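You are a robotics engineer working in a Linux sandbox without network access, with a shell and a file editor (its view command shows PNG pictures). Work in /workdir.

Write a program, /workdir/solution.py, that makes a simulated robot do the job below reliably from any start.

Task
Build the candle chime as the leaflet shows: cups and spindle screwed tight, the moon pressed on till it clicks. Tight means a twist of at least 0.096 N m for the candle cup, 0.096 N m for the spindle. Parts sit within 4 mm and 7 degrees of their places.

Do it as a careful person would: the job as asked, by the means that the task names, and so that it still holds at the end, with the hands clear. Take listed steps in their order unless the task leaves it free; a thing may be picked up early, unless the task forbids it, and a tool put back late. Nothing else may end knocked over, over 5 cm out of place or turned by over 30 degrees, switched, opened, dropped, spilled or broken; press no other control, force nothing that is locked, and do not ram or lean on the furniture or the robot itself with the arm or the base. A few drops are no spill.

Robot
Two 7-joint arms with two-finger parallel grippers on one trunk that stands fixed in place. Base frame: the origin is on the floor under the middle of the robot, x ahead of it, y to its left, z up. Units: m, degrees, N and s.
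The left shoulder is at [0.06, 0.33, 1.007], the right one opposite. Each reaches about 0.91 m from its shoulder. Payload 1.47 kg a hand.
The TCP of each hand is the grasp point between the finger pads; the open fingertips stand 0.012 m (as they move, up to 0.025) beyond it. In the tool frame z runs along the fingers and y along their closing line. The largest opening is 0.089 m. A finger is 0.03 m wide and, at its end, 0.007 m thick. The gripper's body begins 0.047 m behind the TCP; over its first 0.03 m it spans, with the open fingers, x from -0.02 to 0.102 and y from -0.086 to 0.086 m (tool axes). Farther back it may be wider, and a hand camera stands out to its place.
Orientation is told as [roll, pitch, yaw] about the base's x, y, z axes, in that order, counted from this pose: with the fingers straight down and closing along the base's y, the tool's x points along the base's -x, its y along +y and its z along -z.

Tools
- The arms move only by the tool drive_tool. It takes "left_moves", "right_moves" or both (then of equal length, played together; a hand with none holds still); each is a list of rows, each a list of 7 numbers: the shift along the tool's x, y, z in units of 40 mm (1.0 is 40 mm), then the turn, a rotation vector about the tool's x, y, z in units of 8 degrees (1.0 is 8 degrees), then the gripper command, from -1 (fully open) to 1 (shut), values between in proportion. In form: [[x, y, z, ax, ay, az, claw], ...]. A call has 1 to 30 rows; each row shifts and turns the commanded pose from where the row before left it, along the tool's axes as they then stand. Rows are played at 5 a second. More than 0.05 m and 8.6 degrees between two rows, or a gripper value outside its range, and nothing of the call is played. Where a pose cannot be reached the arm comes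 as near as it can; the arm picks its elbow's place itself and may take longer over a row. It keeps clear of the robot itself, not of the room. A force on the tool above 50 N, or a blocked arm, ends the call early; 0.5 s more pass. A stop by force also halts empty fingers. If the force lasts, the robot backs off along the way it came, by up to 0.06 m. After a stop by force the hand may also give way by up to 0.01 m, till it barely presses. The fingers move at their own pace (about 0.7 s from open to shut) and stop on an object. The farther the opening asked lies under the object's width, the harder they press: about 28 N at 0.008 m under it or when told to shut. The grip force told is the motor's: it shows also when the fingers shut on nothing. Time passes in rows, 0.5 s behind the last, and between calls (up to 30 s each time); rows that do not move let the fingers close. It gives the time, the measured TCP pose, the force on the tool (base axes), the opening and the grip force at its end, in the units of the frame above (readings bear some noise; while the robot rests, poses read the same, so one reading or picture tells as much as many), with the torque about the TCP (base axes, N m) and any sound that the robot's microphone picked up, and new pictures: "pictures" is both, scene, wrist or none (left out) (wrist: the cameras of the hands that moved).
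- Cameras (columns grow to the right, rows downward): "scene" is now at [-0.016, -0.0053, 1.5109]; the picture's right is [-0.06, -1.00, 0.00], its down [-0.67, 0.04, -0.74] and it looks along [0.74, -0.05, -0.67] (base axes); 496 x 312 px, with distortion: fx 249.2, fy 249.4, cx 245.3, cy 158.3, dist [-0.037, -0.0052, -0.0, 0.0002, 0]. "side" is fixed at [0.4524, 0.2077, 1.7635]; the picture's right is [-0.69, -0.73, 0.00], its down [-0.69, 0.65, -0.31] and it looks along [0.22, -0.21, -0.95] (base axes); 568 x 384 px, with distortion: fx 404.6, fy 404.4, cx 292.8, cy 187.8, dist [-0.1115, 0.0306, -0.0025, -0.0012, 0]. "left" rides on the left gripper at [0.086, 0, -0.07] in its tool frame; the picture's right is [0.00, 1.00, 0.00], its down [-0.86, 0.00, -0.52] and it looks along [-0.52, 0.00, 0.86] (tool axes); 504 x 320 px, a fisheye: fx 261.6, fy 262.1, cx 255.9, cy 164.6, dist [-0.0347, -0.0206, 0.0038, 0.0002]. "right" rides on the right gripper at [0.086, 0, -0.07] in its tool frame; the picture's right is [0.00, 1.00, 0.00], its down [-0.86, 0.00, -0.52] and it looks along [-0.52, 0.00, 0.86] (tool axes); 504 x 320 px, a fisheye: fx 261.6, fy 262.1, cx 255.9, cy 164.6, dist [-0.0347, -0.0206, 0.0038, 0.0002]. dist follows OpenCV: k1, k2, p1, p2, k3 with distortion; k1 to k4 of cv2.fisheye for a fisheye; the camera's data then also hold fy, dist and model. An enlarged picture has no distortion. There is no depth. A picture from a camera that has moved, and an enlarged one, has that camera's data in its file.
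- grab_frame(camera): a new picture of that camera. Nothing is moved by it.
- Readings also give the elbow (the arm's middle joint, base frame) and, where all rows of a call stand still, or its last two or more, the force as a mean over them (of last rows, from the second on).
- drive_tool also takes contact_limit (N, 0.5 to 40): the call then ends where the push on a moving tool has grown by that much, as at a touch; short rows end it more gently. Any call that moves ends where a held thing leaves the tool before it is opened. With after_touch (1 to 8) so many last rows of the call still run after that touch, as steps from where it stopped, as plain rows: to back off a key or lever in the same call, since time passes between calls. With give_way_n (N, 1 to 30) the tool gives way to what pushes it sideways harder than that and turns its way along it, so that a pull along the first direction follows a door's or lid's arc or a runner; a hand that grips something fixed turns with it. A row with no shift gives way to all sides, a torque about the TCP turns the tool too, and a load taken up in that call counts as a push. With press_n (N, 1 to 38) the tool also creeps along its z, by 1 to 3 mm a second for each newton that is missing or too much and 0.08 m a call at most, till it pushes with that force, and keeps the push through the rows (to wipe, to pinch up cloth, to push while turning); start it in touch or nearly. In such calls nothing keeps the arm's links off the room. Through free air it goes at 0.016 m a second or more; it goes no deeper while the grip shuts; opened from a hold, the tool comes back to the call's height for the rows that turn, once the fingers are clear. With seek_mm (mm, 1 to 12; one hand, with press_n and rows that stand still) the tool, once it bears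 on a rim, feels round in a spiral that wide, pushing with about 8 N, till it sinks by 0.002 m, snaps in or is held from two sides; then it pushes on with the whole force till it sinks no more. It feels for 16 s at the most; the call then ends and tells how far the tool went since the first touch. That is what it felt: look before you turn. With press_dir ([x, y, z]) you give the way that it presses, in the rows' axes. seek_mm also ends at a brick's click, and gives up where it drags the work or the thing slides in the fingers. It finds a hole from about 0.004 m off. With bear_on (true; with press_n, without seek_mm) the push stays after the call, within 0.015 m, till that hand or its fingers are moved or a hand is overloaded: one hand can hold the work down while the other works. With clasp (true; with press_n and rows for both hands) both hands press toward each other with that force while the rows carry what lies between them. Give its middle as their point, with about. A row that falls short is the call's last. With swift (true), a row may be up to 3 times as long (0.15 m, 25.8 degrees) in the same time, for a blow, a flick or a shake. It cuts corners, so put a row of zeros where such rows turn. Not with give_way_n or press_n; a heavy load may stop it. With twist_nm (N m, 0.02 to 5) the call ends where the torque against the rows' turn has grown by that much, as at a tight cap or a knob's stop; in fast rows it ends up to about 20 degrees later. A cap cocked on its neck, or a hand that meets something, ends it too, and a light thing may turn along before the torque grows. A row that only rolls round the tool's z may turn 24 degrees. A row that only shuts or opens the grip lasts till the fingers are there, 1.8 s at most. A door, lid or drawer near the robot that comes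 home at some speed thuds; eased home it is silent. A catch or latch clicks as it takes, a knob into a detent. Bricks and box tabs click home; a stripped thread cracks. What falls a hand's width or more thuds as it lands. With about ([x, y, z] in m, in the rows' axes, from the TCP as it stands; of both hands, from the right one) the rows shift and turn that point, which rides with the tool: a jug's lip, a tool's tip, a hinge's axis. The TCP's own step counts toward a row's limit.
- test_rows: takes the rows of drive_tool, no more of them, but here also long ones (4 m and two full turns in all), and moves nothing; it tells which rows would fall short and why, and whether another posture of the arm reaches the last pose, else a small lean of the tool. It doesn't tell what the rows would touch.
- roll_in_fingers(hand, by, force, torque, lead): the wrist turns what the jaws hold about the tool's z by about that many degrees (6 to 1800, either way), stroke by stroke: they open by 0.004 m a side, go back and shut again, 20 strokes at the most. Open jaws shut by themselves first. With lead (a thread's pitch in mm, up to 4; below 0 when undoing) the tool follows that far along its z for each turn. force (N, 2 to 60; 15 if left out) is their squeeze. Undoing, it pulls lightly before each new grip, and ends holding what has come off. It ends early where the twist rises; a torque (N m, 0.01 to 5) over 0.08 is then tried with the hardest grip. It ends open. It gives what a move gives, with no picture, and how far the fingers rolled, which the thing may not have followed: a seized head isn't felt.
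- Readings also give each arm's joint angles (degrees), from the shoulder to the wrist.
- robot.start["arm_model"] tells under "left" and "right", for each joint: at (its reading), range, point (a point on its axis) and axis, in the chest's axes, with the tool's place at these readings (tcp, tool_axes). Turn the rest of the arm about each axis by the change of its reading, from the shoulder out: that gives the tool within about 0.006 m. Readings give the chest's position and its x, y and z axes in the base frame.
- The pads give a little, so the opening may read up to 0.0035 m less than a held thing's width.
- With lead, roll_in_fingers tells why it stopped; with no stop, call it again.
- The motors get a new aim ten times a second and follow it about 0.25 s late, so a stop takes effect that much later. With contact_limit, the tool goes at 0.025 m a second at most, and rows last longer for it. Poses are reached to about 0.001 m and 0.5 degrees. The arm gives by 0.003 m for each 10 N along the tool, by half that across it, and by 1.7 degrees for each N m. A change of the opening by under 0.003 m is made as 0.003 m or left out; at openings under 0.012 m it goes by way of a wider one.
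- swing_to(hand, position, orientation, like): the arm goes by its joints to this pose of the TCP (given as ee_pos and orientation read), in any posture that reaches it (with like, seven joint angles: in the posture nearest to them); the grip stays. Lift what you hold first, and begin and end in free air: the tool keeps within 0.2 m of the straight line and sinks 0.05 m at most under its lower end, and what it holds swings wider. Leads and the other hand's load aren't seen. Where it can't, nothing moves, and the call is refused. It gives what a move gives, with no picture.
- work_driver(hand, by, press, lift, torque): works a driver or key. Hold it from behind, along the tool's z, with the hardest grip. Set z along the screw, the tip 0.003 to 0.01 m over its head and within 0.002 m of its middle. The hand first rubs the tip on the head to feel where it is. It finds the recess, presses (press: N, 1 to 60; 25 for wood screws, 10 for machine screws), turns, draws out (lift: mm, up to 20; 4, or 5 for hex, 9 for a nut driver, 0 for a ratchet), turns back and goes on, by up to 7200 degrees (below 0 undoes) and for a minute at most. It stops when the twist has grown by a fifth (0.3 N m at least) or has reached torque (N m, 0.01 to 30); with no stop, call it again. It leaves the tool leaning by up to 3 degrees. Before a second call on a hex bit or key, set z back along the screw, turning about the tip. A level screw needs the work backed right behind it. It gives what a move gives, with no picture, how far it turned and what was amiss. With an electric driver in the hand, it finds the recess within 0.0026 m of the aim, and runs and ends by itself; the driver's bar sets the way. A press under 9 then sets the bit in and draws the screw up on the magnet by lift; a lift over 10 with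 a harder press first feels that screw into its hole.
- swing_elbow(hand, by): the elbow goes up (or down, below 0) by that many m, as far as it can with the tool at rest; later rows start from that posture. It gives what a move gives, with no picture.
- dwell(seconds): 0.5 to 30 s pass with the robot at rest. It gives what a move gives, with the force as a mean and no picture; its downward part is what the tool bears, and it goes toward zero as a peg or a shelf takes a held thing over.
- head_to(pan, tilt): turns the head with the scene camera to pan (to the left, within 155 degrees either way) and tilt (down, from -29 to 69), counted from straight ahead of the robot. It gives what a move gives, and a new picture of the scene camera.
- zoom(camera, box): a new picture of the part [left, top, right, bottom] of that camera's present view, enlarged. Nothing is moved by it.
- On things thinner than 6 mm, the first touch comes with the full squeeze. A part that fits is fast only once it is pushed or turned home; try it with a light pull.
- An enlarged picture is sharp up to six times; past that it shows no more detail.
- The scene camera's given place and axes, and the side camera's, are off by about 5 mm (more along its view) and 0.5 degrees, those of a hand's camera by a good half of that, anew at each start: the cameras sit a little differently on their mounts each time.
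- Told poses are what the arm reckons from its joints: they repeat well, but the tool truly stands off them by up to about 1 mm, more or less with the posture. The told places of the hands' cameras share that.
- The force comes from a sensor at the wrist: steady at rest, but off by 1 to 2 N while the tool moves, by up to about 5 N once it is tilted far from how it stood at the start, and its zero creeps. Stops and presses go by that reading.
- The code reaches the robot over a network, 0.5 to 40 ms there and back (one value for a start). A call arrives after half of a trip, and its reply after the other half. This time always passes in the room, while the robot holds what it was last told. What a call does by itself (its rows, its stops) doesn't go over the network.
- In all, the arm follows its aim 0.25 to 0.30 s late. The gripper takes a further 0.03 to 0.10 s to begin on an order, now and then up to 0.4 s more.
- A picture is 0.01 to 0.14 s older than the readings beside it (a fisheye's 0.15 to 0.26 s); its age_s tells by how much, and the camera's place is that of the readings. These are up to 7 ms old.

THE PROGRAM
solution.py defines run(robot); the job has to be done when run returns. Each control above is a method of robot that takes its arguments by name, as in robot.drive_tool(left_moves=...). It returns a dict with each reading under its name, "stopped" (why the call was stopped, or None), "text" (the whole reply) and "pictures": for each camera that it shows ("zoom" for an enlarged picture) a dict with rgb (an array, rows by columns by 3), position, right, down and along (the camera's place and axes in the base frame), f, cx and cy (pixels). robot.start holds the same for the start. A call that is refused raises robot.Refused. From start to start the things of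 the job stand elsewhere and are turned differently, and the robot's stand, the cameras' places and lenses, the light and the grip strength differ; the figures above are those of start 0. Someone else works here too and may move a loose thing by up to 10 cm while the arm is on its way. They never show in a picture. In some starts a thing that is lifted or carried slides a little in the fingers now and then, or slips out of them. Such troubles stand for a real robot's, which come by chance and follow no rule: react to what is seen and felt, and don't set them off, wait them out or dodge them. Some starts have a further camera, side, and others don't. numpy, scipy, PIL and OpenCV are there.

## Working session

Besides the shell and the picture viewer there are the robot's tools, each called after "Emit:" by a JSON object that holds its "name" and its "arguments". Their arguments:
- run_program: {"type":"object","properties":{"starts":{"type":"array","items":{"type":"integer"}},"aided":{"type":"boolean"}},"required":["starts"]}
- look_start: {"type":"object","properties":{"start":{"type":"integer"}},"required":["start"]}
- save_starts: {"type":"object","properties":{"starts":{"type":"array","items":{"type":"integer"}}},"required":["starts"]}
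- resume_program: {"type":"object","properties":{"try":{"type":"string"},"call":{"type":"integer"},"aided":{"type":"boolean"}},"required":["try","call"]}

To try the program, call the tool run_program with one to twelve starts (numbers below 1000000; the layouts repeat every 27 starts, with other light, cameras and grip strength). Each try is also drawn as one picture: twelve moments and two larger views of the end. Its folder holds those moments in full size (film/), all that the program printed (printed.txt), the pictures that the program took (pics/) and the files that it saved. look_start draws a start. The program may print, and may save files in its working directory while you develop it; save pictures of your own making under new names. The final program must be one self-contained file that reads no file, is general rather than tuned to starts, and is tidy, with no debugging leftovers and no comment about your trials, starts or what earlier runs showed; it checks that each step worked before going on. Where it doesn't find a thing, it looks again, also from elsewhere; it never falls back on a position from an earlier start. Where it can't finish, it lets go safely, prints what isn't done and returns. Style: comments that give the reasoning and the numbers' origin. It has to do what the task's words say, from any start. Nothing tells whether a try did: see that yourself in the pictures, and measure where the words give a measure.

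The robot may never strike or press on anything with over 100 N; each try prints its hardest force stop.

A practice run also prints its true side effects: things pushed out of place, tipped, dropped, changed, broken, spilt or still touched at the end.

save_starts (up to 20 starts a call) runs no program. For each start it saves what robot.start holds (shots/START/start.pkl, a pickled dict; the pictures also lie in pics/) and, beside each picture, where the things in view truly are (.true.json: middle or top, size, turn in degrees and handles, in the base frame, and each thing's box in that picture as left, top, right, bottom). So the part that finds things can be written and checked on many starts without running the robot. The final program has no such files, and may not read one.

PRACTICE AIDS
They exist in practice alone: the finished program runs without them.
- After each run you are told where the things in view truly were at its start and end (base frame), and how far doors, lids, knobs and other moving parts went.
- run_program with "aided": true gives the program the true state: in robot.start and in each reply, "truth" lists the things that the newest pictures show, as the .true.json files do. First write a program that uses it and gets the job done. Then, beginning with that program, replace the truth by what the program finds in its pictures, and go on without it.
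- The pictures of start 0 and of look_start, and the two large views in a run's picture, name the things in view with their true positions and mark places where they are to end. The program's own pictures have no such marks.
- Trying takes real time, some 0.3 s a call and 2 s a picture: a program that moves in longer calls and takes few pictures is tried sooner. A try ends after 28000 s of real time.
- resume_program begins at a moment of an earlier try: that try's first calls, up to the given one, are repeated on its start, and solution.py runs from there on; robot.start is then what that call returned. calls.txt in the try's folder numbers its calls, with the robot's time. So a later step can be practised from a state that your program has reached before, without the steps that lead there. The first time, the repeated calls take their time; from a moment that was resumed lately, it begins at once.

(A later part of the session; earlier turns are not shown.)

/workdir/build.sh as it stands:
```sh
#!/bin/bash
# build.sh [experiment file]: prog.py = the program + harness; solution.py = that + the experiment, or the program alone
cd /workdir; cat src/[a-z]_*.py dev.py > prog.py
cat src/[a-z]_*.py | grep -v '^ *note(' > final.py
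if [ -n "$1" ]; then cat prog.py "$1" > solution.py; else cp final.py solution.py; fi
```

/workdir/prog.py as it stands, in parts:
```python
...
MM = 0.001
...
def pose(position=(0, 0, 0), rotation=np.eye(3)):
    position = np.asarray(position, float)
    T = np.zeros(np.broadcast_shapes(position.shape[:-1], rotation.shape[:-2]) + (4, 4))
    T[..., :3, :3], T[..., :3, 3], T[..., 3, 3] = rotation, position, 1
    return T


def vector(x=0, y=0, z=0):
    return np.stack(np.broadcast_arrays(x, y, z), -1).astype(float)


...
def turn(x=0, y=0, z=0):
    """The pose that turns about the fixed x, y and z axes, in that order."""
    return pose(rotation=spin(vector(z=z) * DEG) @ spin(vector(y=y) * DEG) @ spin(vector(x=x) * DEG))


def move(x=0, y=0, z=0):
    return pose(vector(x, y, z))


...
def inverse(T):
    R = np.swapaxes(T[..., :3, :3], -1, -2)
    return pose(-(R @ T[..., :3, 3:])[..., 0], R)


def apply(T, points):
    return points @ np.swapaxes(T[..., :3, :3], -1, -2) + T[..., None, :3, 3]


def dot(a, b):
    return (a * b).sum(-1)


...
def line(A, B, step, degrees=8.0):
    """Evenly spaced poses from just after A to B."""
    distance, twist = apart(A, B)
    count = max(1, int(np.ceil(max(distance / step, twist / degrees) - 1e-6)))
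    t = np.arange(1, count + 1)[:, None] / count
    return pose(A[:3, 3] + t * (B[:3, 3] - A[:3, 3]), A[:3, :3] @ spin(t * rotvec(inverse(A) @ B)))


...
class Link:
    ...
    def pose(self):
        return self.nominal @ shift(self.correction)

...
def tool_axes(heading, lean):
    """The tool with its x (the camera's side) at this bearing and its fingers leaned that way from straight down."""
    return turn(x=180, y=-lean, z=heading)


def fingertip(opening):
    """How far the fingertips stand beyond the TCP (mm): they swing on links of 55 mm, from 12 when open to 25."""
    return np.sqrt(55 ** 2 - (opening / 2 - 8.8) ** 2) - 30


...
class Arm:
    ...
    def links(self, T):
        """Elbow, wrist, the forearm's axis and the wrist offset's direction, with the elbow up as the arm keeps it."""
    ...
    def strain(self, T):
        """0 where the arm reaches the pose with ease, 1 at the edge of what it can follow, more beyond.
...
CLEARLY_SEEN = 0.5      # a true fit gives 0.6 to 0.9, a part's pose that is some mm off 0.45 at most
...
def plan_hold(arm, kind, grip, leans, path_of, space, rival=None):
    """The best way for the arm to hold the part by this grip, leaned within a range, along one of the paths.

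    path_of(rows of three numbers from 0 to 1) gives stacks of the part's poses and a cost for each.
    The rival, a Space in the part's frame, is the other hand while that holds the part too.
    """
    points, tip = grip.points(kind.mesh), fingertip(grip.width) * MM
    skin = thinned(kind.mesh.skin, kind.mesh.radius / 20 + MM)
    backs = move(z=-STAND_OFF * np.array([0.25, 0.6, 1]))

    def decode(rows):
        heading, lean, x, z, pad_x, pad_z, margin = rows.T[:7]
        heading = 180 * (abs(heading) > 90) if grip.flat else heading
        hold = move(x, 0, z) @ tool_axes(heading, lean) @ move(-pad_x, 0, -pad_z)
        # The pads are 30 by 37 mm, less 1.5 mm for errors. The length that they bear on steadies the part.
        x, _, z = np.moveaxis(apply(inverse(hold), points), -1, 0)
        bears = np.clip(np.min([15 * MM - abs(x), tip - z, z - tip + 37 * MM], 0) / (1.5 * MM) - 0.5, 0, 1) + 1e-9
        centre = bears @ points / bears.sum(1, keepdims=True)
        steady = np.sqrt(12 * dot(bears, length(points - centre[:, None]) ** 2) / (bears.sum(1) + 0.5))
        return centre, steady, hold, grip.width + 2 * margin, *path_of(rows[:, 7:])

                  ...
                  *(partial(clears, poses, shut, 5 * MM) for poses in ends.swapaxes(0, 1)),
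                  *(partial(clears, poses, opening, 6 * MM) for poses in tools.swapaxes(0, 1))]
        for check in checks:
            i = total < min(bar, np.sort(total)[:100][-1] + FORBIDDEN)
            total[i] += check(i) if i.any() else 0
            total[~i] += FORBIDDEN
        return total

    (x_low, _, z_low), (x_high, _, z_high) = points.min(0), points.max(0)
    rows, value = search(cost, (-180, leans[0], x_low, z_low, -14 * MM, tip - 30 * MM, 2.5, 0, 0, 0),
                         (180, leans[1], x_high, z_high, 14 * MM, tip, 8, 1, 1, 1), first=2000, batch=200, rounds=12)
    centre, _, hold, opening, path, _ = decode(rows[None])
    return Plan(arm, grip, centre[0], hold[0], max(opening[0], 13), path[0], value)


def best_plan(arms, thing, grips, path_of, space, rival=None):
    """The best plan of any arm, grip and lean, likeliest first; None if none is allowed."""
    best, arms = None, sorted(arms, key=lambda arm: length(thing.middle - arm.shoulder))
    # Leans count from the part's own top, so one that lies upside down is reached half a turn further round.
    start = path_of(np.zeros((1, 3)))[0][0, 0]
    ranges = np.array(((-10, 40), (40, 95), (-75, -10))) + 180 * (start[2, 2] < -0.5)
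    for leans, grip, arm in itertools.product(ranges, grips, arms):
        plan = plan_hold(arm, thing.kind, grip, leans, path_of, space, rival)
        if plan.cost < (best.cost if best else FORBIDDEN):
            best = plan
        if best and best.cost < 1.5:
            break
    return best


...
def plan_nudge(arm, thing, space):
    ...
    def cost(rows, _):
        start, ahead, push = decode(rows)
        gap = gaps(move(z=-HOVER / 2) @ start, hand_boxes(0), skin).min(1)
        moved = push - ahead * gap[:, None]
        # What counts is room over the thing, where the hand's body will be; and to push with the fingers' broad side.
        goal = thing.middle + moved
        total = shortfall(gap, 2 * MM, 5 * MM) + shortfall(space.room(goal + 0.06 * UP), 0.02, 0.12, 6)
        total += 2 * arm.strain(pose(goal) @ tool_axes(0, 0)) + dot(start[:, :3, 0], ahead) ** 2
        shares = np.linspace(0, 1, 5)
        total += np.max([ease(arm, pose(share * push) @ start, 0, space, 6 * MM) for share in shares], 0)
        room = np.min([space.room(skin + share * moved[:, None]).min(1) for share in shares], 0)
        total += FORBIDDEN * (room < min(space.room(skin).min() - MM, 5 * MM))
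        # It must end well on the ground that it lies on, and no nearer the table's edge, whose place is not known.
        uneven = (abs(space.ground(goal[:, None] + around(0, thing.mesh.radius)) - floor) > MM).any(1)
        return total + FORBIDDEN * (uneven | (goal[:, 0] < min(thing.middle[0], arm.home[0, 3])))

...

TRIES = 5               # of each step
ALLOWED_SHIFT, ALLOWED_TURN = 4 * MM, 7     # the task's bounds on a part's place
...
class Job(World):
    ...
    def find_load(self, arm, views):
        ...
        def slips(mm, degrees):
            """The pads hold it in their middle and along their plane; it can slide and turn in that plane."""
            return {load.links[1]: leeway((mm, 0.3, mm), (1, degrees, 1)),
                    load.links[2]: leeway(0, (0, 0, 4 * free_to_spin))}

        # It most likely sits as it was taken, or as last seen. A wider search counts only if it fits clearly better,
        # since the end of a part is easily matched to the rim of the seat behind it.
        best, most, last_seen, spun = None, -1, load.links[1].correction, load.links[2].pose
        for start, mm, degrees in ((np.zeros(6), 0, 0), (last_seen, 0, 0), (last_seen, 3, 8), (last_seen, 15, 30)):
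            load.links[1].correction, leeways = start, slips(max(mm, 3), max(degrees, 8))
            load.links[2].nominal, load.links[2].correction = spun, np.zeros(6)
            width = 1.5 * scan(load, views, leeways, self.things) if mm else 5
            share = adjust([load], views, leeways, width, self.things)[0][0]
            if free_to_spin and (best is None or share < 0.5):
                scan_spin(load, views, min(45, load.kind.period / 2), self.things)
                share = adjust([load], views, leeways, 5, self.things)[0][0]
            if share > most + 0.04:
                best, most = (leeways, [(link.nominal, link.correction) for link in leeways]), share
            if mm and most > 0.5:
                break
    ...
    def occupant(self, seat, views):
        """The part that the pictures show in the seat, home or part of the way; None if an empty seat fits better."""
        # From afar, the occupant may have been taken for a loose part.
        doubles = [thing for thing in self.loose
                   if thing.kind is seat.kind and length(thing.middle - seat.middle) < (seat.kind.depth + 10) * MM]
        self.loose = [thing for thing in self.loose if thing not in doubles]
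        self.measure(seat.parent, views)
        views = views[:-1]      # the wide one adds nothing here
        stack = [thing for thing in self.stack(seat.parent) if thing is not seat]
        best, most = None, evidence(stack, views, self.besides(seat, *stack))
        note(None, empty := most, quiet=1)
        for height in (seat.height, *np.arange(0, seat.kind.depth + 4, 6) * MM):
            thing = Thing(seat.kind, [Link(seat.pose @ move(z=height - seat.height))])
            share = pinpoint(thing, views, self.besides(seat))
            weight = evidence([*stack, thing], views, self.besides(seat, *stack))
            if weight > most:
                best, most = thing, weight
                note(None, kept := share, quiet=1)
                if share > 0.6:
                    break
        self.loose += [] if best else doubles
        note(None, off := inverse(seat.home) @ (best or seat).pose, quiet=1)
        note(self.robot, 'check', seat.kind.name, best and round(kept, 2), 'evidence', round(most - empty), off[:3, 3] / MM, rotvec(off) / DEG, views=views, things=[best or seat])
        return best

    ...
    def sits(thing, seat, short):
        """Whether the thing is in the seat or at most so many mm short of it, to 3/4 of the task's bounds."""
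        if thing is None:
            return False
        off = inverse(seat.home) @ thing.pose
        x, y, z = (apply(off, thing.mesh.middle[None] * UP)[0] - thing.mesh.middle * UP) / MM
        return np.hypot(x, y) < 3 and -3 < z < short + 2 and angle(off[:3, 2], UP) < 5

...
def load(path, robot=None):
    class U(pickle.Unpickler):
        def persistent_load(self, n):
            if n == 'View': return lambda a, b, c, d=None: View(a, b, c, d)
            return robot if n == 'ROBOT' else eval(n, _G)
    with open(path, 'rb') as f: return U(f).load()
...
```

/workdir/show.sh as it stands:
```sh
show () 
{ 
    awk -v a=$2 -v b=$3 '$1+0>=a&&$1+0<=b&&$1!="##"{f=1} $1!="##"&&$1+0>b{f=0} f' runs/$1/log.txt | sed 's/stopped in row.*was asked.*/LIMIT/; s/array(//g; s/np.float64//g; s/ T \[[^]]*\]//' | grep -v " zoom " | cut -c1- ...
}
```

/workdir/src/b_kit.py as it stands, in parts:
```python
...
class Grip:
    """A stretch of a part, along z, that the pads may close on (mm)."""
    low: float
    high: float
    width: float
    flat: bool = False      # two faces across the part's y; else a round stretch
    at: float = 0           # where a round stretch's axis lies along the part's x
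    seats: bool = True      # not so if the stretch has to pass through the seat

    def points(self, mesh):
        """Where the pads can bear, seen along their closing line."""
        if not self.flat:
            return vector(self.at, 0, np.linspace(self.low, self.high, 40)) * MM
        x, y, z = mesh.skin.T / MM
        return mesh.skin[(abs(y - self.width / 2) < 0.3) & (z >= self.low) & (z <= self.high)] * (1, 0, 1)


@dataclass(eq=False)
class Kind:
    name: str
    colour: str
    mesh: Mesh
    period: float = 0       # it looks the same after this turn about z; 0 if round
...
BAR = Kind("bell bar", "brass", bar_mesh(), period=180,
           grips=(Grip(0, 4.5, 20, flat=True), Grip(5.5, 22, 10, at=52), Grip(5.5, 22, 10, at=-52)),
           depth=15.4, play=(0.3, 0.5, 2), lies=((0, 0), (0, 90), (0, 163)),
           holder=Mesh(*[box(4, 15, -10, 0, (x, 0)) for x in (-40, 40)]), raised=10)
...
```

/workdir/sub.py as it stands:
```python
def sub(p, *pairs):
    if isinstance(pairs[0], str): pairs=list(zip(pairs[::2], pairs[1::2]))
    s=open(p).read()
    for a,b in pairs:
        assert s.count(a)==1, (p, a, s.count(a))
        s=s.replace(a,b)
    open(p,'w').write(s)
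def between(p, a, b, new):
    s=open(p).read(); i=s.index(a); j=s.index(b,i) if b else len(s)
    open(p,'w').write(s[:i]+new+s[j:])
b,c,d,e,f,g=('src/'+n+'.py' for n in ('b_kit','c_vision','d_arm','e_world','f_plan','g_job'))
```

```bash
cd /workdir && cat u9.py; cat u7.py; cat dev.py; cat exp.py; sed -n 1,460p src/c_vision.py | grep -n "^def \|^class \|    def "
```

```text
from prog import *
import prog
for i in range(4):
    job, views, things = load('runs/033_start57/m1611.pk'); job.robot=None; prog.JOB=job
    arm=[a for a in job.arms if a.load][0]; arm.load.links[1].correction*=0
    try: job.measure(None, views, arm)
    except Trouble as t: print(t)
from prog import *
import prog, glob
job, steps = load(sorted(glob.glob('runs/033_start63/c*_526.pk'))[-1]); job.robot=None; prog.JOB=job
arm = job.arms[1]
sp = job.space([arm.aim[:3,3]], arm)
for dz in (0, .01, .02, .04, .08):
  for dx in (0, -.02, -.05):
    T = (move(dx, 0, dz) @ arm.aim)[None]
    print(dz, dx, 'clear', (sp.clearance(arm, T, arm.width)/MM).round(1), (sp.clearance(arm, T, arm.width, laden=False)/MM).round(1), 'strain', arm.strain(T).round(2))
print(arm.aim, arm.aim @ arm.in_hand)
for fr, boxes in arm.bodies(arm.aim[None], np.array([arm.width])):
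    g = gaps(fr, boxes, sp.points)[0] - sp.radii; i = g.argmin(); print(g[i], sp.points[i])


# ================================================================ DEV HARNESS
import pickle, time as _time, os as _os, sys as _sys
np.set_printoptions(precision=2, suppress=True, linewidth=170)
_G = globals()
def _names():
    d = {}
    for k, v in _G.items():
        if isinstance(v, (Kind, Mesh)): d[id(v)] = k
        if isinstance(v, Kind):
            d[id(v.mesh)] = k + '.mesh'
            if v.holder: d[id(v.holder)] = k + '.holder'
    return d
def save(path, obj):
    names = _names()
    class P(pickle.Pickler):
        def persistent_id(self, o):
            if hasattr(type(o), 'IS_ROBOT'): return 'ROBOT'
            if isinstance(o, type) and _G.get(o.__name__) is o: return o.__name__
            return names.get(id(o))
        def reducer_override(self, o):
            if isinstance(o, View):
                return _G['View'], (dict(rgb=o.rgb, f=o.f, cx=o.centre[0], cy=o.centre[1]), o.links, o.screens, o.palette)
            return NotImplemented
    with open(path, 'wb') as f: P(f).dump(obj)
def load(path, robot=None):
    class U(pickle.Unpickler):
        def persistent_load(self, n):
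            if n == 'View': return lambda a, b, c, d=None: View(a, b, c, d)
            return robot if n == 'ROBOT' else eval(n, _G)
    with open(path, 'rb') as f: return U(f).load()
class Spy:
    """Counts calls, keeps the last reply and the truth."""
    IS_ROBOT = True
    def __init__(s, robot): s.r, s.start, s.Refused, s.n, s.t, s.truth, s.log = robot, robot.start, robot.Refused, 0, 0, [], open('log.txt', 'w', 1)
    def __getattr__(s, name):
        f = getattr(s.r, name)
        def call(**k):
            out = f(**k); s.n += 1; s.t = out.get('t', s.t); s.truth = out.get('truth') or s.truth
            h = 'left' if 'left_moves' in k else 'right' if 'right_moves' in k else None
            if h:
                known = ('left', 'right', 't:', 'chest', 'head', 'stopped', 'truth')
                extra = ' '.join(x for x in out['text'].split('\n') if not x.startswith(known))
                print(s.n, 't', out['t'], h[0], len(k[h + '_moves']), {a: b for a, b in k.items() if 'moves' not in a} or '', 'p', out[h + '_ee_pos'], 'F', out.get(h + '_mean force', out[h + '_force']),
                      'T', out[h + '_torque'], 'w', out[h + '_width'], 'j', np.round(out[h + '_joint angles']).astype(int).tolist(), (out['stopped'] or '')[:150], extra[:200], file=s.log)
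            else: print(s.n, name, k, *([out['t'], np.round(out[k['hand'] + '_joint angles']).astype(int).tolist(), out[k['hand'] + '_ee_pos'], out['stopped'] or ''] if 'hand' in k else []), file=s.log)
            return out
        return call
JOB = None; DEBUG_SEEK = False
def note(robot, *a, views=None, things=None, plan=None, quiet=0):
    if quiet: return
    if a[0] == 'TROUBLE' and not isinstance(a[1], Trouble):
        import traceback; print(traceback.format_exc()[-900:])
    if plan:
        p = plan; T = p.path[[0, -1]] @ p.hold
        a += (p.arm.name, 'w', p.grip.width, 'cost %.1f lean %.0f' % (p.cost, np.arctan2(p.hold[2, 0], -p.hold[2, 2]) / DEG), 'head', wrap(bearing(T[:, :3, 1]) + 90).round(), 'centre', (p.centre / MM).round(1), 'op %.0f' % p.opening)
    print('##', *a, file=robot.log if robot else None)
    if a[0] == 'TROUBLE': print('call', robot.n, end=' ')
    if views and robot:
        others = [t for t in JOB.things if t not in things]
        sheet('v%04d_%s.jpg' % (robot.n, a[0]), [draw(v, things, others) for v in views], len(views))
        save('m%04d.pk' % robot.n, (JOB, views, things))
def draw(view, things, around=(), scale=1):
    im = cv2.resize(view.rgb, None, fx=scale, fy=scale, interpolation=cv2.INTER_CUBIC).copy()
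    sc = view.screens_of([*things, *around])
    for t in things:
        p = view.outline(t.mesh, t.pose, sc, 300)
        for u, v in (view.pixels(apply(t.pose, t.mesh.points[p])) + .5) * scale - .5:
            cv2.circle(im, (int(round(u)), int(round(v))), 0, (255, 0, 0), -1)
    return im
def sheet(path, ims, cols):
    from PIL import Image
    h, w = max(i.shape[0] for i in ims), max(i.shape[1] for i in ims)
    o = Image.new('RGB', (w * cols, h * -(-len(ims) // cols)))
    for k, i in enumerate(ims): o.paste(Image.fromarray(i), (w * (k % cols), h * (k // cols)))
    o.save(path, quality=92)
STOP_AFTER, SKIP, GO_ON = 99, (), False
def dev_run(robot, checkpoint=None):
    import traceback
    global JOB
    robot, wall = Spy(robot), _time.time()
    try:
        if checkpoint:
            job, steps = load(checkpoint, robot); robot.n = int(checkpoint[:-3].rsplit('_', 1)[1]); JOB = job
        else:
            JOB = job = Job(robot); job.persist(job.prepare)
            steps = [(s[0].__name__, *s[1:]) for s in job.steps() if s[1].kind not in SKIP][:STOP_AFTER]
        while steps:
            note(robot, '========', steps[0][0], steps[0][1].kind.name, 't', robot.t, 'wall', round(_time.time() - wall)); save('c%02d_%d.pk' % (len(steps), robot.n), (job, steps))
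            if not job.persist(job.do, getattr(job, steps[0][0]), *steps[0][1:]):
                print('FAILED', steps[0][0], steps[0][1].kind.name)
                if steps[0][0] not in ('align', 'arrange') and not GO_ON: break
                if steps[0][0] == 'fit': steps[1:] = [s for s in steps[1:] if steps[0][1].links[-1] not in s[1].links]
            steps.pop(0)
        job.persist(job.leave)
    except Exception: print(traceback.format_exc()[-700:])
    print('built', len(JOB.built), 't', robot.t, 'calls', robot.n, 'wall', round(_time.time() - wall))
def run(robot): dev_run(robot)
11:class Link:
14:    def __init__(self, nominal):
18:    def pose(self):
21:    def accept(self):
26:def leeway(mm=0, degrees=0):
31:class Chain:
34:    def pose_with(self, changes):
41:    def pose(self):
44:    def twists(self, link):
53:class Thing(Chain):
54:    def __init__(self, kind, links, mesh=None):
59:    def middle(self):
63:    def skin(self):
67:    def triangles(self):
71:def camera_pose(picture):
76:def sample(image, pixels):
85:class View(Chain):
88:    def __init__(self, picture, links, screens, palette):
96:    def update(self):
100:    def pixels(self, points):
104:    def rays(self, pixels):
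107:    def shows(self, pixels, border=3):
110:    def hidden(self, points, triangles):
127:    def outline(self, mesh, T, screens, most):
138:    def screens_of(self, things):
142:    def chroma(self):
147:    def paint(self):
154:    def painted(self, colour, points):
160:    def edges(self):
169:    def field(self, blur):
176:    def explain(self, triangles):
183:    def agreement(self, mesh, pieces, T, blur):
193:    def edges_across(self, pixels, normals, reach):
206:class Camera(Chain):
207:    def __init__(self, robot, name, stand):
213:    def shoot(self, stand, points, screens):
227:def scan(thing, views, ranges, around=()):
241:    def cost(rows, _):
252:def scan_spin(thing, views, span, around=()):
268:def adjust(things, views, leeways, width=4, around=()):
324:def locate(thing, views, span, around=()):
334:def slack(thing, mm):
340:def pinpoint(thing, views, around):
348:def evidence(things, views, around):
360:def rests(kind):
370:def likeness(kind, T, views, blur=MM, around=None):
390:def tinted(kind, views, points, most):
398:def stride(kind):
403:def matches(kind, ways, views, spots, around):
425:def tumbled(kind, views, spots, around):
433:def plausible(thing):
438:def seek(kind, views, spots, around, refuted=(), fallen=False):
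```

```bash
cd /workdir && sed -n 215,454p src/c_vision.py
```

```text
        q = apply(inverse(stand.pose @ self.pose), points)
        off_axis = np.minimum(angle(q, UP), 80) * DEG
        radius = self.lens["f"] * (off_axis if self.lens.get("model") == "fisheye" else np.tan(off_axis))
        pixels = unit(q[:, :2]) * radius[:, None] + (self.lens["cx"], self.lens["cy"])
        size = np.array(self.lens["rgb"].shape[1::-1])
        # A box under a sixth of the picture shows no more detail.
        half = np.clip(np.ptp(pixels, axis=0) / 2 + 5, size / 12, size / 2)
        middle = np.clip((pixels.min(0) + pixels.max(0)) / 2, half, size - half)
        reply = self.robot.zoom(camera=self.name, box=np.rint(np.r_[middle - half, middle + half]).astype(int).tolist())
        return View(reply["pictures"]["zoom"], [stand, *self.links], screens, self.palette)


def scan(thing, views, ranges, around=()):
    """Searches the links, within their ranges, for where the thing's outline meets the most edges.

    Gives the blur used, in pixels: the result is good to about that.
    """
    links, span = list(ranges), np.concatenate(list(ranges.values()))
    outlines = [(view, view.outline(thing.mesh, thing.pose, view.screens_of([thing, *around]), 150)) for view in views]
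    outlines = [(view, pieces) for view, pieces in outlines if len(pieces)]
    if not outlines:
        return 1
    # About eight blurs to the range, so that the first random samples can't all miss the peak.
    reach = max(span.reshape(-1, 6)[:, :3].max(), span.reshape(-1, 6)[:, 3:].max() * thing.mesh.radius)
    blurs = [int(np.clip(reach * view.f / length(thing.middle - view.eye) / 8, 2, 8)) for view, _ in outlines]

    def cost(rows, _):
        T = thing.pose_with(dict(zip(links, np.split(rows * span, len(links), axis=1))))
        scores = [view.agreement(thing.mesh, pieces, T, blur) for (view, pieces), blur in zip(outlines, blurs)]
        return 0.02 * dot(rows, rows * (span > 0)) - np.hstack(scores).mean(1)

    best, _ = search(cost, -np.ones(len(span)), np.ones(len(span)), seeds=[np.zeros(len(span))])
    for link, change in zip(links, np.split(best * span, len(links))):
        link.correction = link.correction + change
    return max(blurs)


def scan_spin(thing, views, span, around=()):
    """Turns the thing about its own z to where it fits best, and gives that turn. Each step needs its own outline."""
    link, step = thing.links[-1], min(5, 3 * MM / length(thing.mesh.skin[:, :2]).max() / DEG)
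    start, spins, scores = link.pose, step * np.arange(-(span // step), span // step + 1), []
    for degrees in spins:
        link.nominal, link.correction = start @ turn(z=degrees), np.zeros(6)
        T, found = thing.pose, []
        for view in views:
            if view.shows(view.pixels(thing.middle), -200):
                pieces = view.outline(thing.mesh, T, view.screens_of([thing, *around]), 400)
                found.append(view.agreement(thing.mesh, pieces, T, 3))
        scores.append(np.concatenate([[0], *found]).mean() - 1e-4 * abs(degrees))
    link.nominal = start @ turn(z=spins[np.argmax(scores)])
    return spins[np.argmax(scores)]


def adjust(things, views, leeways, width=4, around=()):
    """Corrects the links named in leeways so that the things' outlines lie on the pictures' edges.

    Each outline point is drawn to the edges across it, the nearer the more; the
    width of that pull shrinks from the given one to a pixel, so that shadows and
    reflections close by drop out. A leeway is a standard deviation about the
    link's nominal value. Gives, for each thing, the share of its outline that
    then lies on an edge, and the number of outline points.
    """
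    links, sigma = list(leeways), np.concatenate(list(leeways.values()))
    while True:
        rows, places, strengths, owners = [], [], [], []
        for view in views:
            screens = view.screens_of([*things, *around])
            for number, thing in enumerate(things):
                T = thing.pose
                pieces = view.outline(thing.mesh, T, screens, 500)
                if not len(pieces):
                    continue
                points = apply(T, thing.mesh.points[pieces])
                pixels = view.pixels(points)
                along = view.pixels(points + thing.mesh.along[pieces] @ T[:3, :3].T) - pixels
                normals = unit(along) @ [[0, 1], [-1, 0]]
                # Pixels along the normal for each metre that the point moves, then for each twist.
                pull = np.c_[normals * view.f, -dot(normals, pixels - view.centre)] @ view.axes.T
                pull /= ((points - view.eye) @ view.axes[:, 2])[:, None]
                pull = np.c_[pull, np.cross(points, pull)]
                rows.append(np.hstack([pull @ thing.twists(link) if link in thing.links else
                                       -pull @ view.twists(link) if link in view.links else
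                                       0 * pull for link in links]))
                place, strength = view.edges_across(pixels, normals, int(2.5 * width) + 2)
                places.append(place)
                strengths.append(strength)
                owners.append(np.full(len(pieces), number))
        if not rows:
            return [(0, 0)] * len(things)
        J, places, strengths, owners = np.vstack(rows) * sigma, *map(np.concatenate, (places, strengths, owners))
        before = np.concatenate([link.correction for link in links]) / np.where(sigma > 0, sigma, np.inf)
        change = np.zeros(len(sigma))
        for w in np.repeat(np.maximum([width, 0.7 * width, 0.5 * width], 0.8), 3):
            miss = places - (J @ change)[:, None]
            weight = strengths * np.exp(-0.5 * (miss / w) ** 2)
            weight /= (weight.sum(1, keepdims=True) + 0.15) * (2 * w) ** 2
            change += np.linalg.solve((J.T * weight.sum(1)) @ J + np.eye(len(sigma)),
                                      J.T @ dot(weight, miss) - before - change)
        for link, step in zip(links, np.split(change * sigma, len(links))):
            link.correction = link.correction + step
        for view in views:
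            view.update()
        if width <= 1.5:
            met = (strengths * np.exp(-0.5 * ((places - (J @ change)[:, None]) / 1.5) ** 2)).max(1)
            counts = np.bincount(owners, minlength=len(things))
            return list(zip(np.bincount(owners, met, len(things)) / np.maximum(counts, 1), counts))
        width = max(1.5, width / 2)


def locate(thing, views, span, around=()):
    """Finds the thing within a span of its last link, keeps what it found, and gives the share of outline seen."""
    link = thing.links[-1]
    blur = scan(thing, views, {link: span}, around)
    link.accept()
    share, _ = adjust([thing], views, {link: span / 2}, 1.5 * blur, around)[0]
    link.accept()
    return share


def slack(thing, mm):
    """A leeway in which no point of the thing moves by much more than so many mm."""
    degrees = min(15, mm * MM / thing.mesh.radius / DEG)
    return leeway(mm, (degrees, degrees, degrees * (thing.kind.period > 0)))


def pinpoint(thing, views, around):
    """Locates a part that is known to about 4 mm, whatever its spin: from afar, a square foot hardly shows that."""
    share = locate(thing, views, slack(thing, 4), around)
    if thing.kind.period and abs(scan_spin(thing, views, thing.kind.period / 2, around)) > 0:
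        share = locate(thing, views, slack(thing, 4), around)
    return share


def evidence(things, views, around):
    """How much the pictures speak for the things: outline points on edges, less the 42 % that clutter can give."""
    fits = adjust(things, views, {things[0].links[0]: leeway()}, 1.5, around)
    return sum((share - 0.42) * count for share, count in fits)


# ------------------------------------------------------------------- finding

# In pictures from afar a part has a likeness of 0.15 to 0.6, by what hides it; the best false match about 0.1.
LIKELY, SURE = 0.1, 0.3


def rests(kind):
    """The ways that the kind rests on level ground: its pose, and the turn after which that looks the same."""
    if kind.holder:
        yield move(z=kind.raised * MM), kind.period
    for spun, tilt in kind.lies:
        T = turn(x=tilt) @ turn(z=spun)
        x, y, _ = apply(T, kind.mesh.middle[None])[0] * (tilt > 0)
        yield move(-x, -y, -apply(T, kind.mesh.skin)[:, 2].min()) @ T, 360 if tilt % 180 else kind.period


def likeness(kind, T, views, blur=MM, around=None):
    """For a stack of nearby poses: the share of outline within a blur of edges, times that of skin in the right colour.

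    Given the things around, only what they and the thing itself leave in sight counts; else it is a quick guess.
    """
    mesh, middle, edges, colours = kind.mesh, T[len(T) // 2], [], []
    for view in views:
        skin, screens = mesh.skin[::len(mesh.skin) // (30 if around is None else 200) + 1], None
        if around is not None:
            screens = np.concatenate([view.screens_of(around), apply(middle, mesh.triangles)])
            skin = skin[~view.hidden(apply(middle, skin), screens)]
        pieces = view.outline(mesh, middle, screens, 40 if around is None else 200)
        if len(pieces) and len(skin):
            pixels = int(np.clip(np.rint(blur * view.f / length(middle[:3, 3] - view.eye)), 1, 12))
            edges.append(view.agreement(mesh, pieces, T, pixels).mean(1))
            colours.append(view.painted(kind.colour, apply(T, skin)).mean(1))
    # What few views show is less sure.
    return np.sum(edges, 0) * np.sum(colours, 0) / (len(edges) + 0.3) ** 2 + np.zeros(len(T))


def tinted(kind, views, points, most):
    """Marks the points, so many at most, that the views show best in the kind's colour and still unexplained."""
    pixels = [view.pixels(points) for view in views]
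    tints = [cv2.GaussianBlur(view.paint[kind.colour] * view.free, (0, 0), 5) for view in views]
    tint = sum(map(sample, tints, pixels)) / (sum(sample(view.free, p) for view, p in zip(views, pixels)) + 0.5)
    return tint >= max(0.12, np.sort(tint)[-most:].min(initial=1))


def stride(kind):
    """The step between the turns that are tried: it moves the part's ends by 6 mm, twice the blur of a guess."""
    return min(20, 6 * MM / kind.mesh.radius / DEG)


def matches(kind, ways, views, spots, around):
    """The few best fits of the kind, resting in one of the ways on one of the spots, to what is still unexplained."""
    found = []
    for rest, period in ways:
        # Only where the views show its colour round its middle is it worth trying each turn.
        some = spots[tinted(kind, views, spots + apply(rest, kind.mesh.middle[None] * UP) * UP, 1500)]
        # Within a tile the outline is much the same from spot to spot.
        tiles, yaws = np.floor(some[:, :2] / 0.08) @ (1, 100), np.arange(0, max(period, 1), stride(kind))
        for tile in np.unique(tiles):
            poses = pose(some[tiles == tile]) @ turn(z=yaws[:, None]) @ rest
            watching = [view for view in views if view.shows(view.pixels(poses[0, 0, :3, 3]), -50)]
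            scores = np.array([likeness(kind, T, watching, 3 * MM) for T in poses])
            # Every turn that beats its neighbours stays in: by this quick guess, the part's mirror image may be ahead.
            peaks = scores.max(1)
            for k in np.flatnonzero((peaks >= np.roll(peaks, 1)) & (peaks >= np.roll(peaks, -1))):
                found.append((peaks[k], poses[k, scores[k].argmax()]))
    for _, T in sorted(found, key=lambda each: -each[0])[:5 + len(ways) // 2]:
        thing = Thing(kind, [Link(T)])
        locate(thing, views, slack(thing, 4), around)
        yield thing


def tumbled(kind, views, spots, around):
    """Fits of the kind at any tilt and up to 80 mm high: a fallen part may lean on another thing or lie on it."""
    spots = (spots[:, None] + np.outer(np.arange(0.004, 0.08, 0.004), UP)).reshape(-1, 3)
    ways = [(turn(x=tilt) @ turn(z=spun) @ pose(-kind.mesh.middle), 360)
            for tilt in np.arange(10, 175, max(10, stride(kind))) for spun in range(0, max(kind.period, 1), 90)]
    return matches(kind, ways, views, spots[tinted(kind, views, spots, 400)], around)


def plausible(thing):
    """A match counts less upside down: that is rare, and it hides the part's features, so it fits too easily."""
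    return 0.8 if thing.pose[2, 2] < -0.8 else 1


def seek(kind, views, spots, around, refuted=(), fallen=False):
    """The likeliest thing of this kind on the spots that is still unexplained; None if none is likely.

    A match counts less where a closer look has refuted one before. Once one is sure, no other rest is tried.
    """
    searches = [(matches, [way]) for way in rests(kind)] + [(tumbled,)] * fallen
    best, most = None, LIKELY
    for method, *ways in searches:
        for thing in method(kind, *ways, views, spots, around):
            score = likeness(kind, thing.pose[None], views, around=around)[0] * plausible(thing)
            score *= 0.7 ** sum(other.kind is kind and length(other.middle - thing.middle) < 0.01 for other in refuted)
            if score > most:
                best, most = thing, score
        note(None, quiet=not DEBUG_SEEK, *('seek', kind.name, method.__name__, round(most, 2), best and best.middle / MM, best and best.pose[:3, 2]))
        if most > SURE:
            break
    return best
```

```bash
cd /workdir && cp -r src src_v9b && python - <<'EOF'
from sub import *
sub(g, '''        for start, mm, degrees in ((np.zeros(6), 0, 0), (last_seen, 0, 0), (last_seen, 3, 8), (last_seen, 15, 30)):
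            load.links[1].correction, leeways = start, slips(max(mm, 3), max(degrees, 8))
            load.links[2].nominal, load.links[2].correction = spun, np.zeros(6)
''', '''        searches = [(np.zeros(6), 0, 0, 0), (last_seen, 0, 0, 0), (last_seen, 3, 8, 0), (last_seen, 15, 30, 0)]
        searches += [(last_seen, 15, 30, rolled) for rolled in (-30, 30)] * free_to_spin
        for start, mm, degrees, rolled in searches:
            load.links[1].correction, leeways = start, slips(max(mm, 3), max(degrees, 8))
            load.links[2].nominal, load.links[2].correction = spun @ turn(z=rolled), np.zeros(6)
''',
'''            if weight > most:
                best, most = thing, weight
''', '''            # Clutter can pass for a part that is half-way in, so that has to show clearly.
            if weight > most and (share > CLEARLY_SEEN + 0.05 or self.sits(thing, seat, seat.kind.short)):
                best, most = thing, weight
''',
'TRIES = 5  ', 'TRIES = 8  ')
sub(b, '''    seats: bool = True      # not so if the stretch has to pass through the seat

    def points(self, mesh):
        """Where the pads can bear, seen along their closing line."""
        if not self.flat:
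            return vector(self.at, 0, np.linspace(self.low, self.high, 40)) * MM
        x, y, z = mesh.skin.T / MM
        return mesh.skin[(abs(y - self.width / 2) < 0.3) & (z >= self.low) & (z <= self.high)] * (1, 0, 1)
''', '''    seats: bool = True      # not so if the stretch has to pass through the seat
    level: bool = False     # the faces are the underside and the top of a plate; y and z then change places

    @property
    def frame(self):
        return move(z=self.width / 2 * MM) @ turn(x=90) if self.level else np.eye(4)

    def points(self, mesh):
        """Where the pads can bear, seen along their closing line, in the grip's frame."""
        if not self.flat:
            return vector(self.at, 0, np.linspace(self.low, self.high, 40)) * MM
        skin = apply(inverse(self.frame), mesh.skin)
        _, y, z = skin.T / MM
        return skin[(abs(y - self.width / 2) < 0.3) & (z >= self.low) & (z <= self.high)] * (1, 0, 1)
''',
'''Grip(5.5, 22, 10, at=52), Grip(5.5, 22, 10, at=-52)),
''', '''Grip(5.5, 22, 10, at=52), Grip(5.5, 22, 10, at=-52),
                  Grip(-10, 10, 4.5, flat=True, level=True)),
''')
sub(f, '''    points, tip = grip.points(kind.mesh), fingertip(grip.width) * MM
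''', '''    bearable, tip = grip.points(kind.mesh), fingertip(grip.width) * MM
    points = apply(grip.frame, bearable)
''',
"        hold = move(x, 0, z) @ tool_axes(heading, lean)", "        hold = grip.frame @ move(x, 0, z) @ tool_axes(heading, lean)",
"points.min(0), points.max(0)\n", "bearable.min(0), bearable.max(0)\n",
'''    ranges = np.array(((-10, 40), (40, 95), (-75, -10))) + 180 * (start[2, 2] < -0.5)
    for leans, grip, arm in itertools.product(ranges, grips, arms):
        plan = plan_hold(arm, thing.kind, grip, leans, path_of, space, rival)
''', '''    for leans, grip, arm in itertools.product(np.array(((-10, 40), (40, 95), (-75, -10))), grips, arms):
        upside_down = (start @ grip.frame)[2, 2] < -0.5
        plan = plan_hold(arm, thing.kind, grip, leans + 180 * upside_down, path_of, space, rival)
''')
EOF
./build.sh exp.py; python u9.py 2>&1 | cut -c1-200; . ./show.sh; grep -n "##" runs/033_start57/log.txt | grep -i "bar\|nudge\|TROUBLE" | cut -c1-200 | head -70
```

```text
## measure   {'moon': (0.74, 489)} base [691.58 -40.37 750.27] -0.6 ('held', array([  1.2,   0. ,   8.8,  -1. , -28.9,   0.7]), -0.4) obs [array([0. , 0.3, 0. ])]
## measure   {'moon': (0.74, 489)} base [691.58 -40.37 750.27] -0.6 ('held', array([  1.2,   0. ,   8.8,  -1. , -28.9,   0.7]), -0.4) obs [array([0. , 0.3, 0. ])]
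## measure   {'moon': (0.73, 489)} base [691.58 -40.37 750.27] -0.6 ('held', array([  1.2,   0. ,   8.8,  -1. , -28.9,   0.7]), -0.4) obs [array([0. , 0.3, 0. ])]
## measure   {'moon': (0.39, 491)} base [691.58 -40.37 750.27] -0.6 ('held', array([ -1.1,   0. ,  13.1,  -0.4, -21.3,   0.9]), -0.2) obs [array([-0. ,  0.3,  0. ])]
482:## TROUBLE DROP column at [659. 253. 899.] tilt 46
512:## nudge left 0.8 [703.95 195.26 784.9 ] [646.16 113.64 784.9 ] [ 0.25  0.5  -0.83]
568:## TROUBLE the column has slipped too far in the fingers
639:## ======== fit bell bar t 1149.5 wall 1542
642:## recognise bell bar 187 [-0.01 -0.01  1.  ] 188 [-0.01 -0.01  1.  ]
643:## refind bell bar 0.87 [837.38 -39.05 775.49] tilt 0.5 yaw 90
644:## plan bell bar right w 10 cost 2.6 lean 33 head [-3. -3.] centre [-52.    0.   16.9] op 24
649:## refind bell bar 0.83 [837.38 -39.75 776.29] tilt 0.7 yaw 90
656:## TROUBLE the bell bar has left the fingers
679:## check bell bar None evidence 0 [0. 0. 0.] [0. 0. 0.]
682:## recognise bell bar 146 [-0.96  0.03 -0.27] 108 [ 0.99 -0.03 -0.15]
683:## refind bell bar 0.86 [791.61 -52.97 755.59] tilt 105.4 yaw -92
684:## plan bell bar
685:## plan bell bar
686:## plan bell bar
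687:## plan bell bar
688:## plan bell bar
689:## plan bell bar
690:## plan bell bar
691:## nudge right 18.9 [ 803.58 -149.96  785.04] [ 796.1  -120.91  785.04] [ 0.38  0.6  -0.7 ]
692:## TROUBLE no hand can get at the bell bar
726:## check bell bar None evidence 0 [0. 0. 0.] [0. 0. 0.]
729:## recognise bell bar 176 [-0.96  0.03 -0.28] 50 [ 0.18  0.01 -0.98]
730:## refind bell bar 0.81 [790.54 -54.74 757.36] tilt 106.0 yaw -92
731:## plan bell bar right w 10 cost 3.8 lean 90 head [179.  -4.] centre [52.   0.  15.2] op 19
736:## refind bell bar 0.74 [790.86 -54.09 755.48] tilt 106.0 yaw -92
737:## plan bell bar
738:## plan bell bar
739:## plan bell bar
740:## plan bell bar
741:## plan bell bar
742:## plan bell bar
743:## plan bell bar
744:## nudge right 7.7 [782.33 -43.02 785.8 ] [ 788.2  -142.84  785.8 ] [ 0.29  0.6  -0.75]
769:## recognise bell bar 170 [-0.96 -0.09 -0.27] 45 [ 0.1   0.02 -0.99]
770:## refind bell bar 0.81 [796.69 -96.68 755.78] tilt 105.9 yaw -85
771:## plan bell bar
772:## plan bell bar
773:## plan bell bar
774:## plan bell bar
775:## plan bell bar
776:## plan bell bar
777:## plan bell bar
778:## nudge right 7.5 [787.47 -82.03 786.2 ] [ 791.92 -142.46  786.2 ] [ 0.3   0.53 -0.79]
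802:## recognise bell bar 184 [-0.96 -0.09 -0.27] 124 [ 0.99  0.09 -0.05]
803:## refind bell bar 0.84 [796.77 -97.11 755.98] tilt 105.6 yaw -85
804:## plan bell bar
805:## plan bell bar
806:## plan bell bar
807:## plan bell bar
808:## plan bell bar
809:## plan bell bar
810:## plan bell bar
811:## nudge right 6.5 [787.   -90.15 785.33] [ 790.75 -177.39  785.33] [ 0.36  0.63 -0.69]
819:## TROUBLE no hand can get at a bell bar
841:## check bell bar None evidence 0 [0. 0. 0.] [0. 0. 0.]
844:## recognise bell bar 120 [-0.96 -0.12 -0.26] 67 [-0.99 -0.11 -0.01]
845:## refind bell bar 0.82 [ 797.63 -105.05  756.57] tilt 105.1 yaw -83
846:## plan bell bar
847:## plan bell bar
848:## plan bell bar
849:## plan bell bar
850:## plan bell bar
851:## plan bell bar
852:## plan bell bar
853:## nudge right 6.0 [788.68 -99.26 785.33] [ 789.24 -151.91  785.33] [ 0.36  0.65 -0.67]
877:## recognise bell bar 177 [-0.95 -0.12 -0.27] 52 [ 0.99  0.13 -0.06]
878:## refind bell bar 0.82 [ 797.57 -105.6   755.3 ] tilt 105.8 yaw -83
879:## plan bell bar
880:## plan bell bar
```

```bash
cd /workdir && python - <<'EOF'
from sub import *
sub(b, "lies=((0, 0), (0, 90), (0, 163))", "lies=((0, 0), (0, 105.5), (0, 163))")
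sub(f, '''        total += 2 * arm.strain(pose(goal) @ tool_axes(0, 0)) + dot(start[:, :3, 0], ahead) ** 2
''', '''        total += 2 * arm.strain(pose(goal) @ tool_axes(0, 0)) + dot(start[:, :3, 0], ahead) ** 2
        total += (rows[:, 1] - 0.01) / 0.02     # a push on a long part's end easily misses it
''')
EOF
./build.sh exp.py; ls runs/033_start57/m0[4-6]*.pk | tr '\n' ' '; sed -n 679,684p runs/033_start57/log.txt | cut -c1-100; grep -n "##" runs/033_start57/log.txt | grep -i "strik\|nudge\|TROUBLE" | grep -v "plan striker$" | cut -c1-200 | sed -n 14,90p
```

```text
runs/033_start57/m0402.pk runs/033_start57/m0419.pk runs/033_start57/m0442.pk runs/033_start57/m0444.pk runs/033_start57/m0448.pk runs/033_start57/m0465.pk runs/033_start57/m0469.pk runs/033_start57/m0477.pk runs/033_start57/m0479.pk runs/033_start57/m0483.pk runs/033_start57/m0510.pk runs/033_start57/m0512.pk runs/033_start57/m0543.pk runs/033_start57/m0545.pk runs/033_start57/m0549.pk runs/033_start57/m0573.pk runs/033_start57/m0596.pk runs/033_start57/m0623.pk runs/033_start57/m0625.pk runs/033_start57/m0648.pk runs/033_start57/m0672.pk runs/033_start57/m0692.pk runs/033_start57/m0694.pk ## check bell bar None evidence 0 [0. 0. 0.] [0. 0. 0.]
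511 t 1268.5 r 11  p [0.7612, -0.0524, 0.843] F [0.31, -0.06, 0.69] T [-0.05, 0.06, 0.02] w 0.024 j 
512 zoom {'camera': 'right', 'box': [212, 0, 504, 275]}
## recognise bell bar 146 [-0.96  0.03 -0.27] 108 [ 0.99 -0.03 -0.15]
## refind bell bar 0.86 [791.61 -52.97 755.59] tilt 105.4 yaw -92
## plan bell bar
921:## TROUBLE no hand can get at the bell bar
955:## nudge right 6.7 [ 787.08 -109.37  785.33] [ 790.98 -156.24  785.33] [ 0.36  0.65 -0.67]
989:## nudge right 5.7 [ 787.24 -104.48  785.11] [ 785.76 -153.68  785.11] [ 0.38  0.67 -0.63]
1021:## nudge right 5.7 [ 787.81 -104.72  784.88] [ 788.3  -153.39  784.88] [ 0.4   0.68 -0.61]
1028:## TROUBLE no hand can get at a bell bar
1065:## TROUBLE DROP spindle at [ 754. -258.  866.] tilt 39
1406:## TROUBLE DROP star carrier at [ 743. -263.  843.] tilt 34
1481:## ======== fit striker t 2945.2 wall 5115
1482:## plan striker right w 2 cost 0.2 lean 26 head [75. 34.] centre [-1.3  0.  83.6] op 16
1487:## refind striker 0.65 [ 582.36 -374.94  799.82] tilt 0.2 yaw 75
1513:## check striker 0.69 evidence 173 [-0.4  -0.69  0.18] [0.02 0.03 0.19]
1514:## ======== fit striker t 2987.4 wall 5173
1515:## plan striker right w 2 cost 0.5 lean 33 head [95. 34.] centre [ 2.   0.  83.8] op 15
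1522:## refind striker 0.7 [ 642.28 -374.94  800.  ] tilt 0.2 yaw -85
1530:## TROUBLE DROP striker at [ 698. -304.  840.] tilt 26
1552:## check striker 0.47 evidence 24 [  8.44 -10.67  66.01] [ 2.1   6.57 31.6 ]
1555:## recognise striker 84 [ 0.99 -0.12  0.06] 80 [ 0.99 -0.12  0.05]
1556:## refind striker 0.82 [ 749.26 -303.92  752.75] tilt 86.0 yaw 82
1560:## plan striker right w 3.5 cost 2.3 lean 88 head [-7. -7.] centre [ 0.   0.  48.1] op 16
1564:## plan striker right w 2 cost 0.1 lean 9 head [-65. -65.] centre [-0.6  0.  83.6] op 17
1569:## plan striker right w 2 cost 0.8 lean 34 head [65. 34.] centre [ 2.1  0.  83.8] op 18
1574:## refind striker 0.27 [ 719.08   23.26 1014.34] tilt 9.7 yaw -104
1575:## TROUBLE the striker is no longer where it was seen
1600:## check striker None evidence 0 [0. 0. 0.] [0. 0. 0.]
1603:## recognise striker 101 [ 0.99 -0.08  0.09] 93 [ 0.99 -0.08  0.09]
1604:## refind striker 0.7 [ 747.75 -305.37  751.95] tilt 84.6 yaw 84
1608:## plan striker right w 3.5 cost 3.6 lean 86 head [-5. -5.] centre [ 0.   0.  54.6] op 13
1609:## plan striker left w 2 cost 2.3 lean 60 head [33. 33.] centre [-1.2  0.  84.5] op 15
1614:## refind striker 0.63 [ 747.31 -303.83  752.87] tilt 83.9 yaw 83
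1657:## check striker 0.67 evidence 180 [-0.49 -0.94  0.17] [-0.69 -0.19 -0.77]
1658:## ======== fit striker t 3276.2 wall 5568
1659:## plan striker right w 2 cost 0.1 lean 12 head [-65.  34.] centre [-0.8  0.  83.6] op 18
1664:## refind striker 0.7 [ 702.35 -374.88  800.03] tilt 0.4 yaw -65
1674:## TROUBLE DROP striker at [ 657. -223.  873.] tilt 42
1696:## check striker 0.48 evidence 26 [ 4.22 -5.76 15.67] [ 4.1   3.67 40.46]
1699:## recognise striker 88 [0.99 0.12 0.1 ] 86 [0.99 0.13 0.09]
1700:## refind striker 0.67 [ 592.07 -333.34  752.54] tilt 84.0 yaw 99
1706:## plan striker right w 2 cost 0.1 lean 13 head [74. 34.] centre [ 0.6  0.  83.7] op 16
1711:## refind striker 0.32 [612.82 -40.94 967.39] tilt 2.8 yaw -112
1712:## plan striker right w 2 cost 0.2 lean 20 head [68. 34.] centre [ 1.2  0.  83.8] op 18
1716:## refind striker 0.29 [613.14 -42.21 961.23] tilt 3.1 yaw -26
1717:## TROUBLE the striker is no longer where it was seen
1739:## check striker None evidence 0 [0. 0. 0.] [0. 0. 0.]
1742:## recognise striker 141 [0.99 0.12 0.1 ] 138 [0.99 0.12 0.09]
1743:## refind striker 0.8 [ 591.98 -333.34  753.97] tilt 84.5 yaw 98
1749:## nudge right 3.0 [ 536.43 -350.3   781.72] [ 628.34 -321.24  781.72] [-0.04 -0.04 -1.  ]
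1774:## recognise striker 91 [0.99 0.13 0.08] 90 [0.99 0.13 0.1 ]
1775:## refind striker 0.69 [ 594.02 -333.31  752.64] tilt 84.7 yaw 99
1781:## nudge right 2.9 [ 539.84 -347.8   783.09] [ 635.14 -317.51  783.09] [-0.15 -0.16 -0.97]
1805:## recognise striker 89 [0.99 0.1  0.06] 80 [0.99 0.13 0.1 ]
1806:## refind striker 0.67 [ 595.45 -332.42  753.58] tilt 86.4 yaw 97
1812:## nudge right 3.3 [ 546.07 -339.98  785.61] [ 615.58 -315.03  785.61] [-0.13 -0.46 -0.88]
1820:## TROUBLE no hand can get at a striker
1841:## check striker 0.51 evidence 39 [ 3.18  0.81 25.38] [-1.55  3.58 32.65]
1844:## recognise striker 83 [0.96 0.26 0.11] 76 [0.96 0.26 0.1 ]
1845:## refind striker 0.85 [ 605.96 -332.76  754.6 ] tilt 83.1 yaw 107
1849:## plan striker right w 3.5 cost 3.3 lean 83 head [14. 14.] centre [ 0.   0.  55.2] op 13
1852:## plan striker right w 2 cost 0.2 lean 17 head [67. 35.] centre [ 0.9  0.  83.8] op 18
1857:## refind striker 0.21 [600.51 -51.82 978.64] tilt 3.5 yaw -85
1858:## TROUBLE the striker is no longer where it was seen
1879:## check striker None evidence 0 [0. 0. 0.] [0. 0. 0.]
1882:## recognise striker 96 [0.96 0.25 0.12] 92 [0.96 0.25 0.11]
1883:## refind striker 0.7 [ 604.66 -332.77  752.81] tilt 82.4 yaw 107
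1889:## nudge right 3.4 [ 548.37 -345.54  783.49] [ 640.72 -318.23  783.49] [-0.03 -0.17 -0.99]
1914:## recognise striker 84 [0.96 0.26 0.1 ] 81 [0.96 0.27 0.1 ]
1915:## refind striker 0.67 [ 604.91 -334.27  752.4 ] tilt 84.1 yaw 107
1921:## nudge right 3.1 [ 565.65 -329.2   785.62] [ 660.01 -297.17  785.62] [ 0.34 -0.64 -0.69]
1946:## recognise striker 138 [ 0.92 -0.38  0.1 ] 133 [ 0.91 -0.41  0.05]
1947:## refind striker 0.82 [ 614.07 -321.52  753.77] tilt 83.8 yaw 65
1951:## plan striker right w 3.5 cost 2.7 lean 84 head [-23. -23.] centre [ 0.   0.  54.4] op 13
1952:## plan striker left w 2 cost 0.7 lean 76 head [35. 35.] centre [-0.8  0.  83.4] op 18
1956:## refind striker 0.7 [ 613.61 -321.8   752.82] tilt 85.2 yaw 65
1964:## TROUBLE the striker has left the fingers
1987:## align striker -0.0
1994:## align striker -0.1
2026:## align striker 0.5
2033:## align striker -0.5
```

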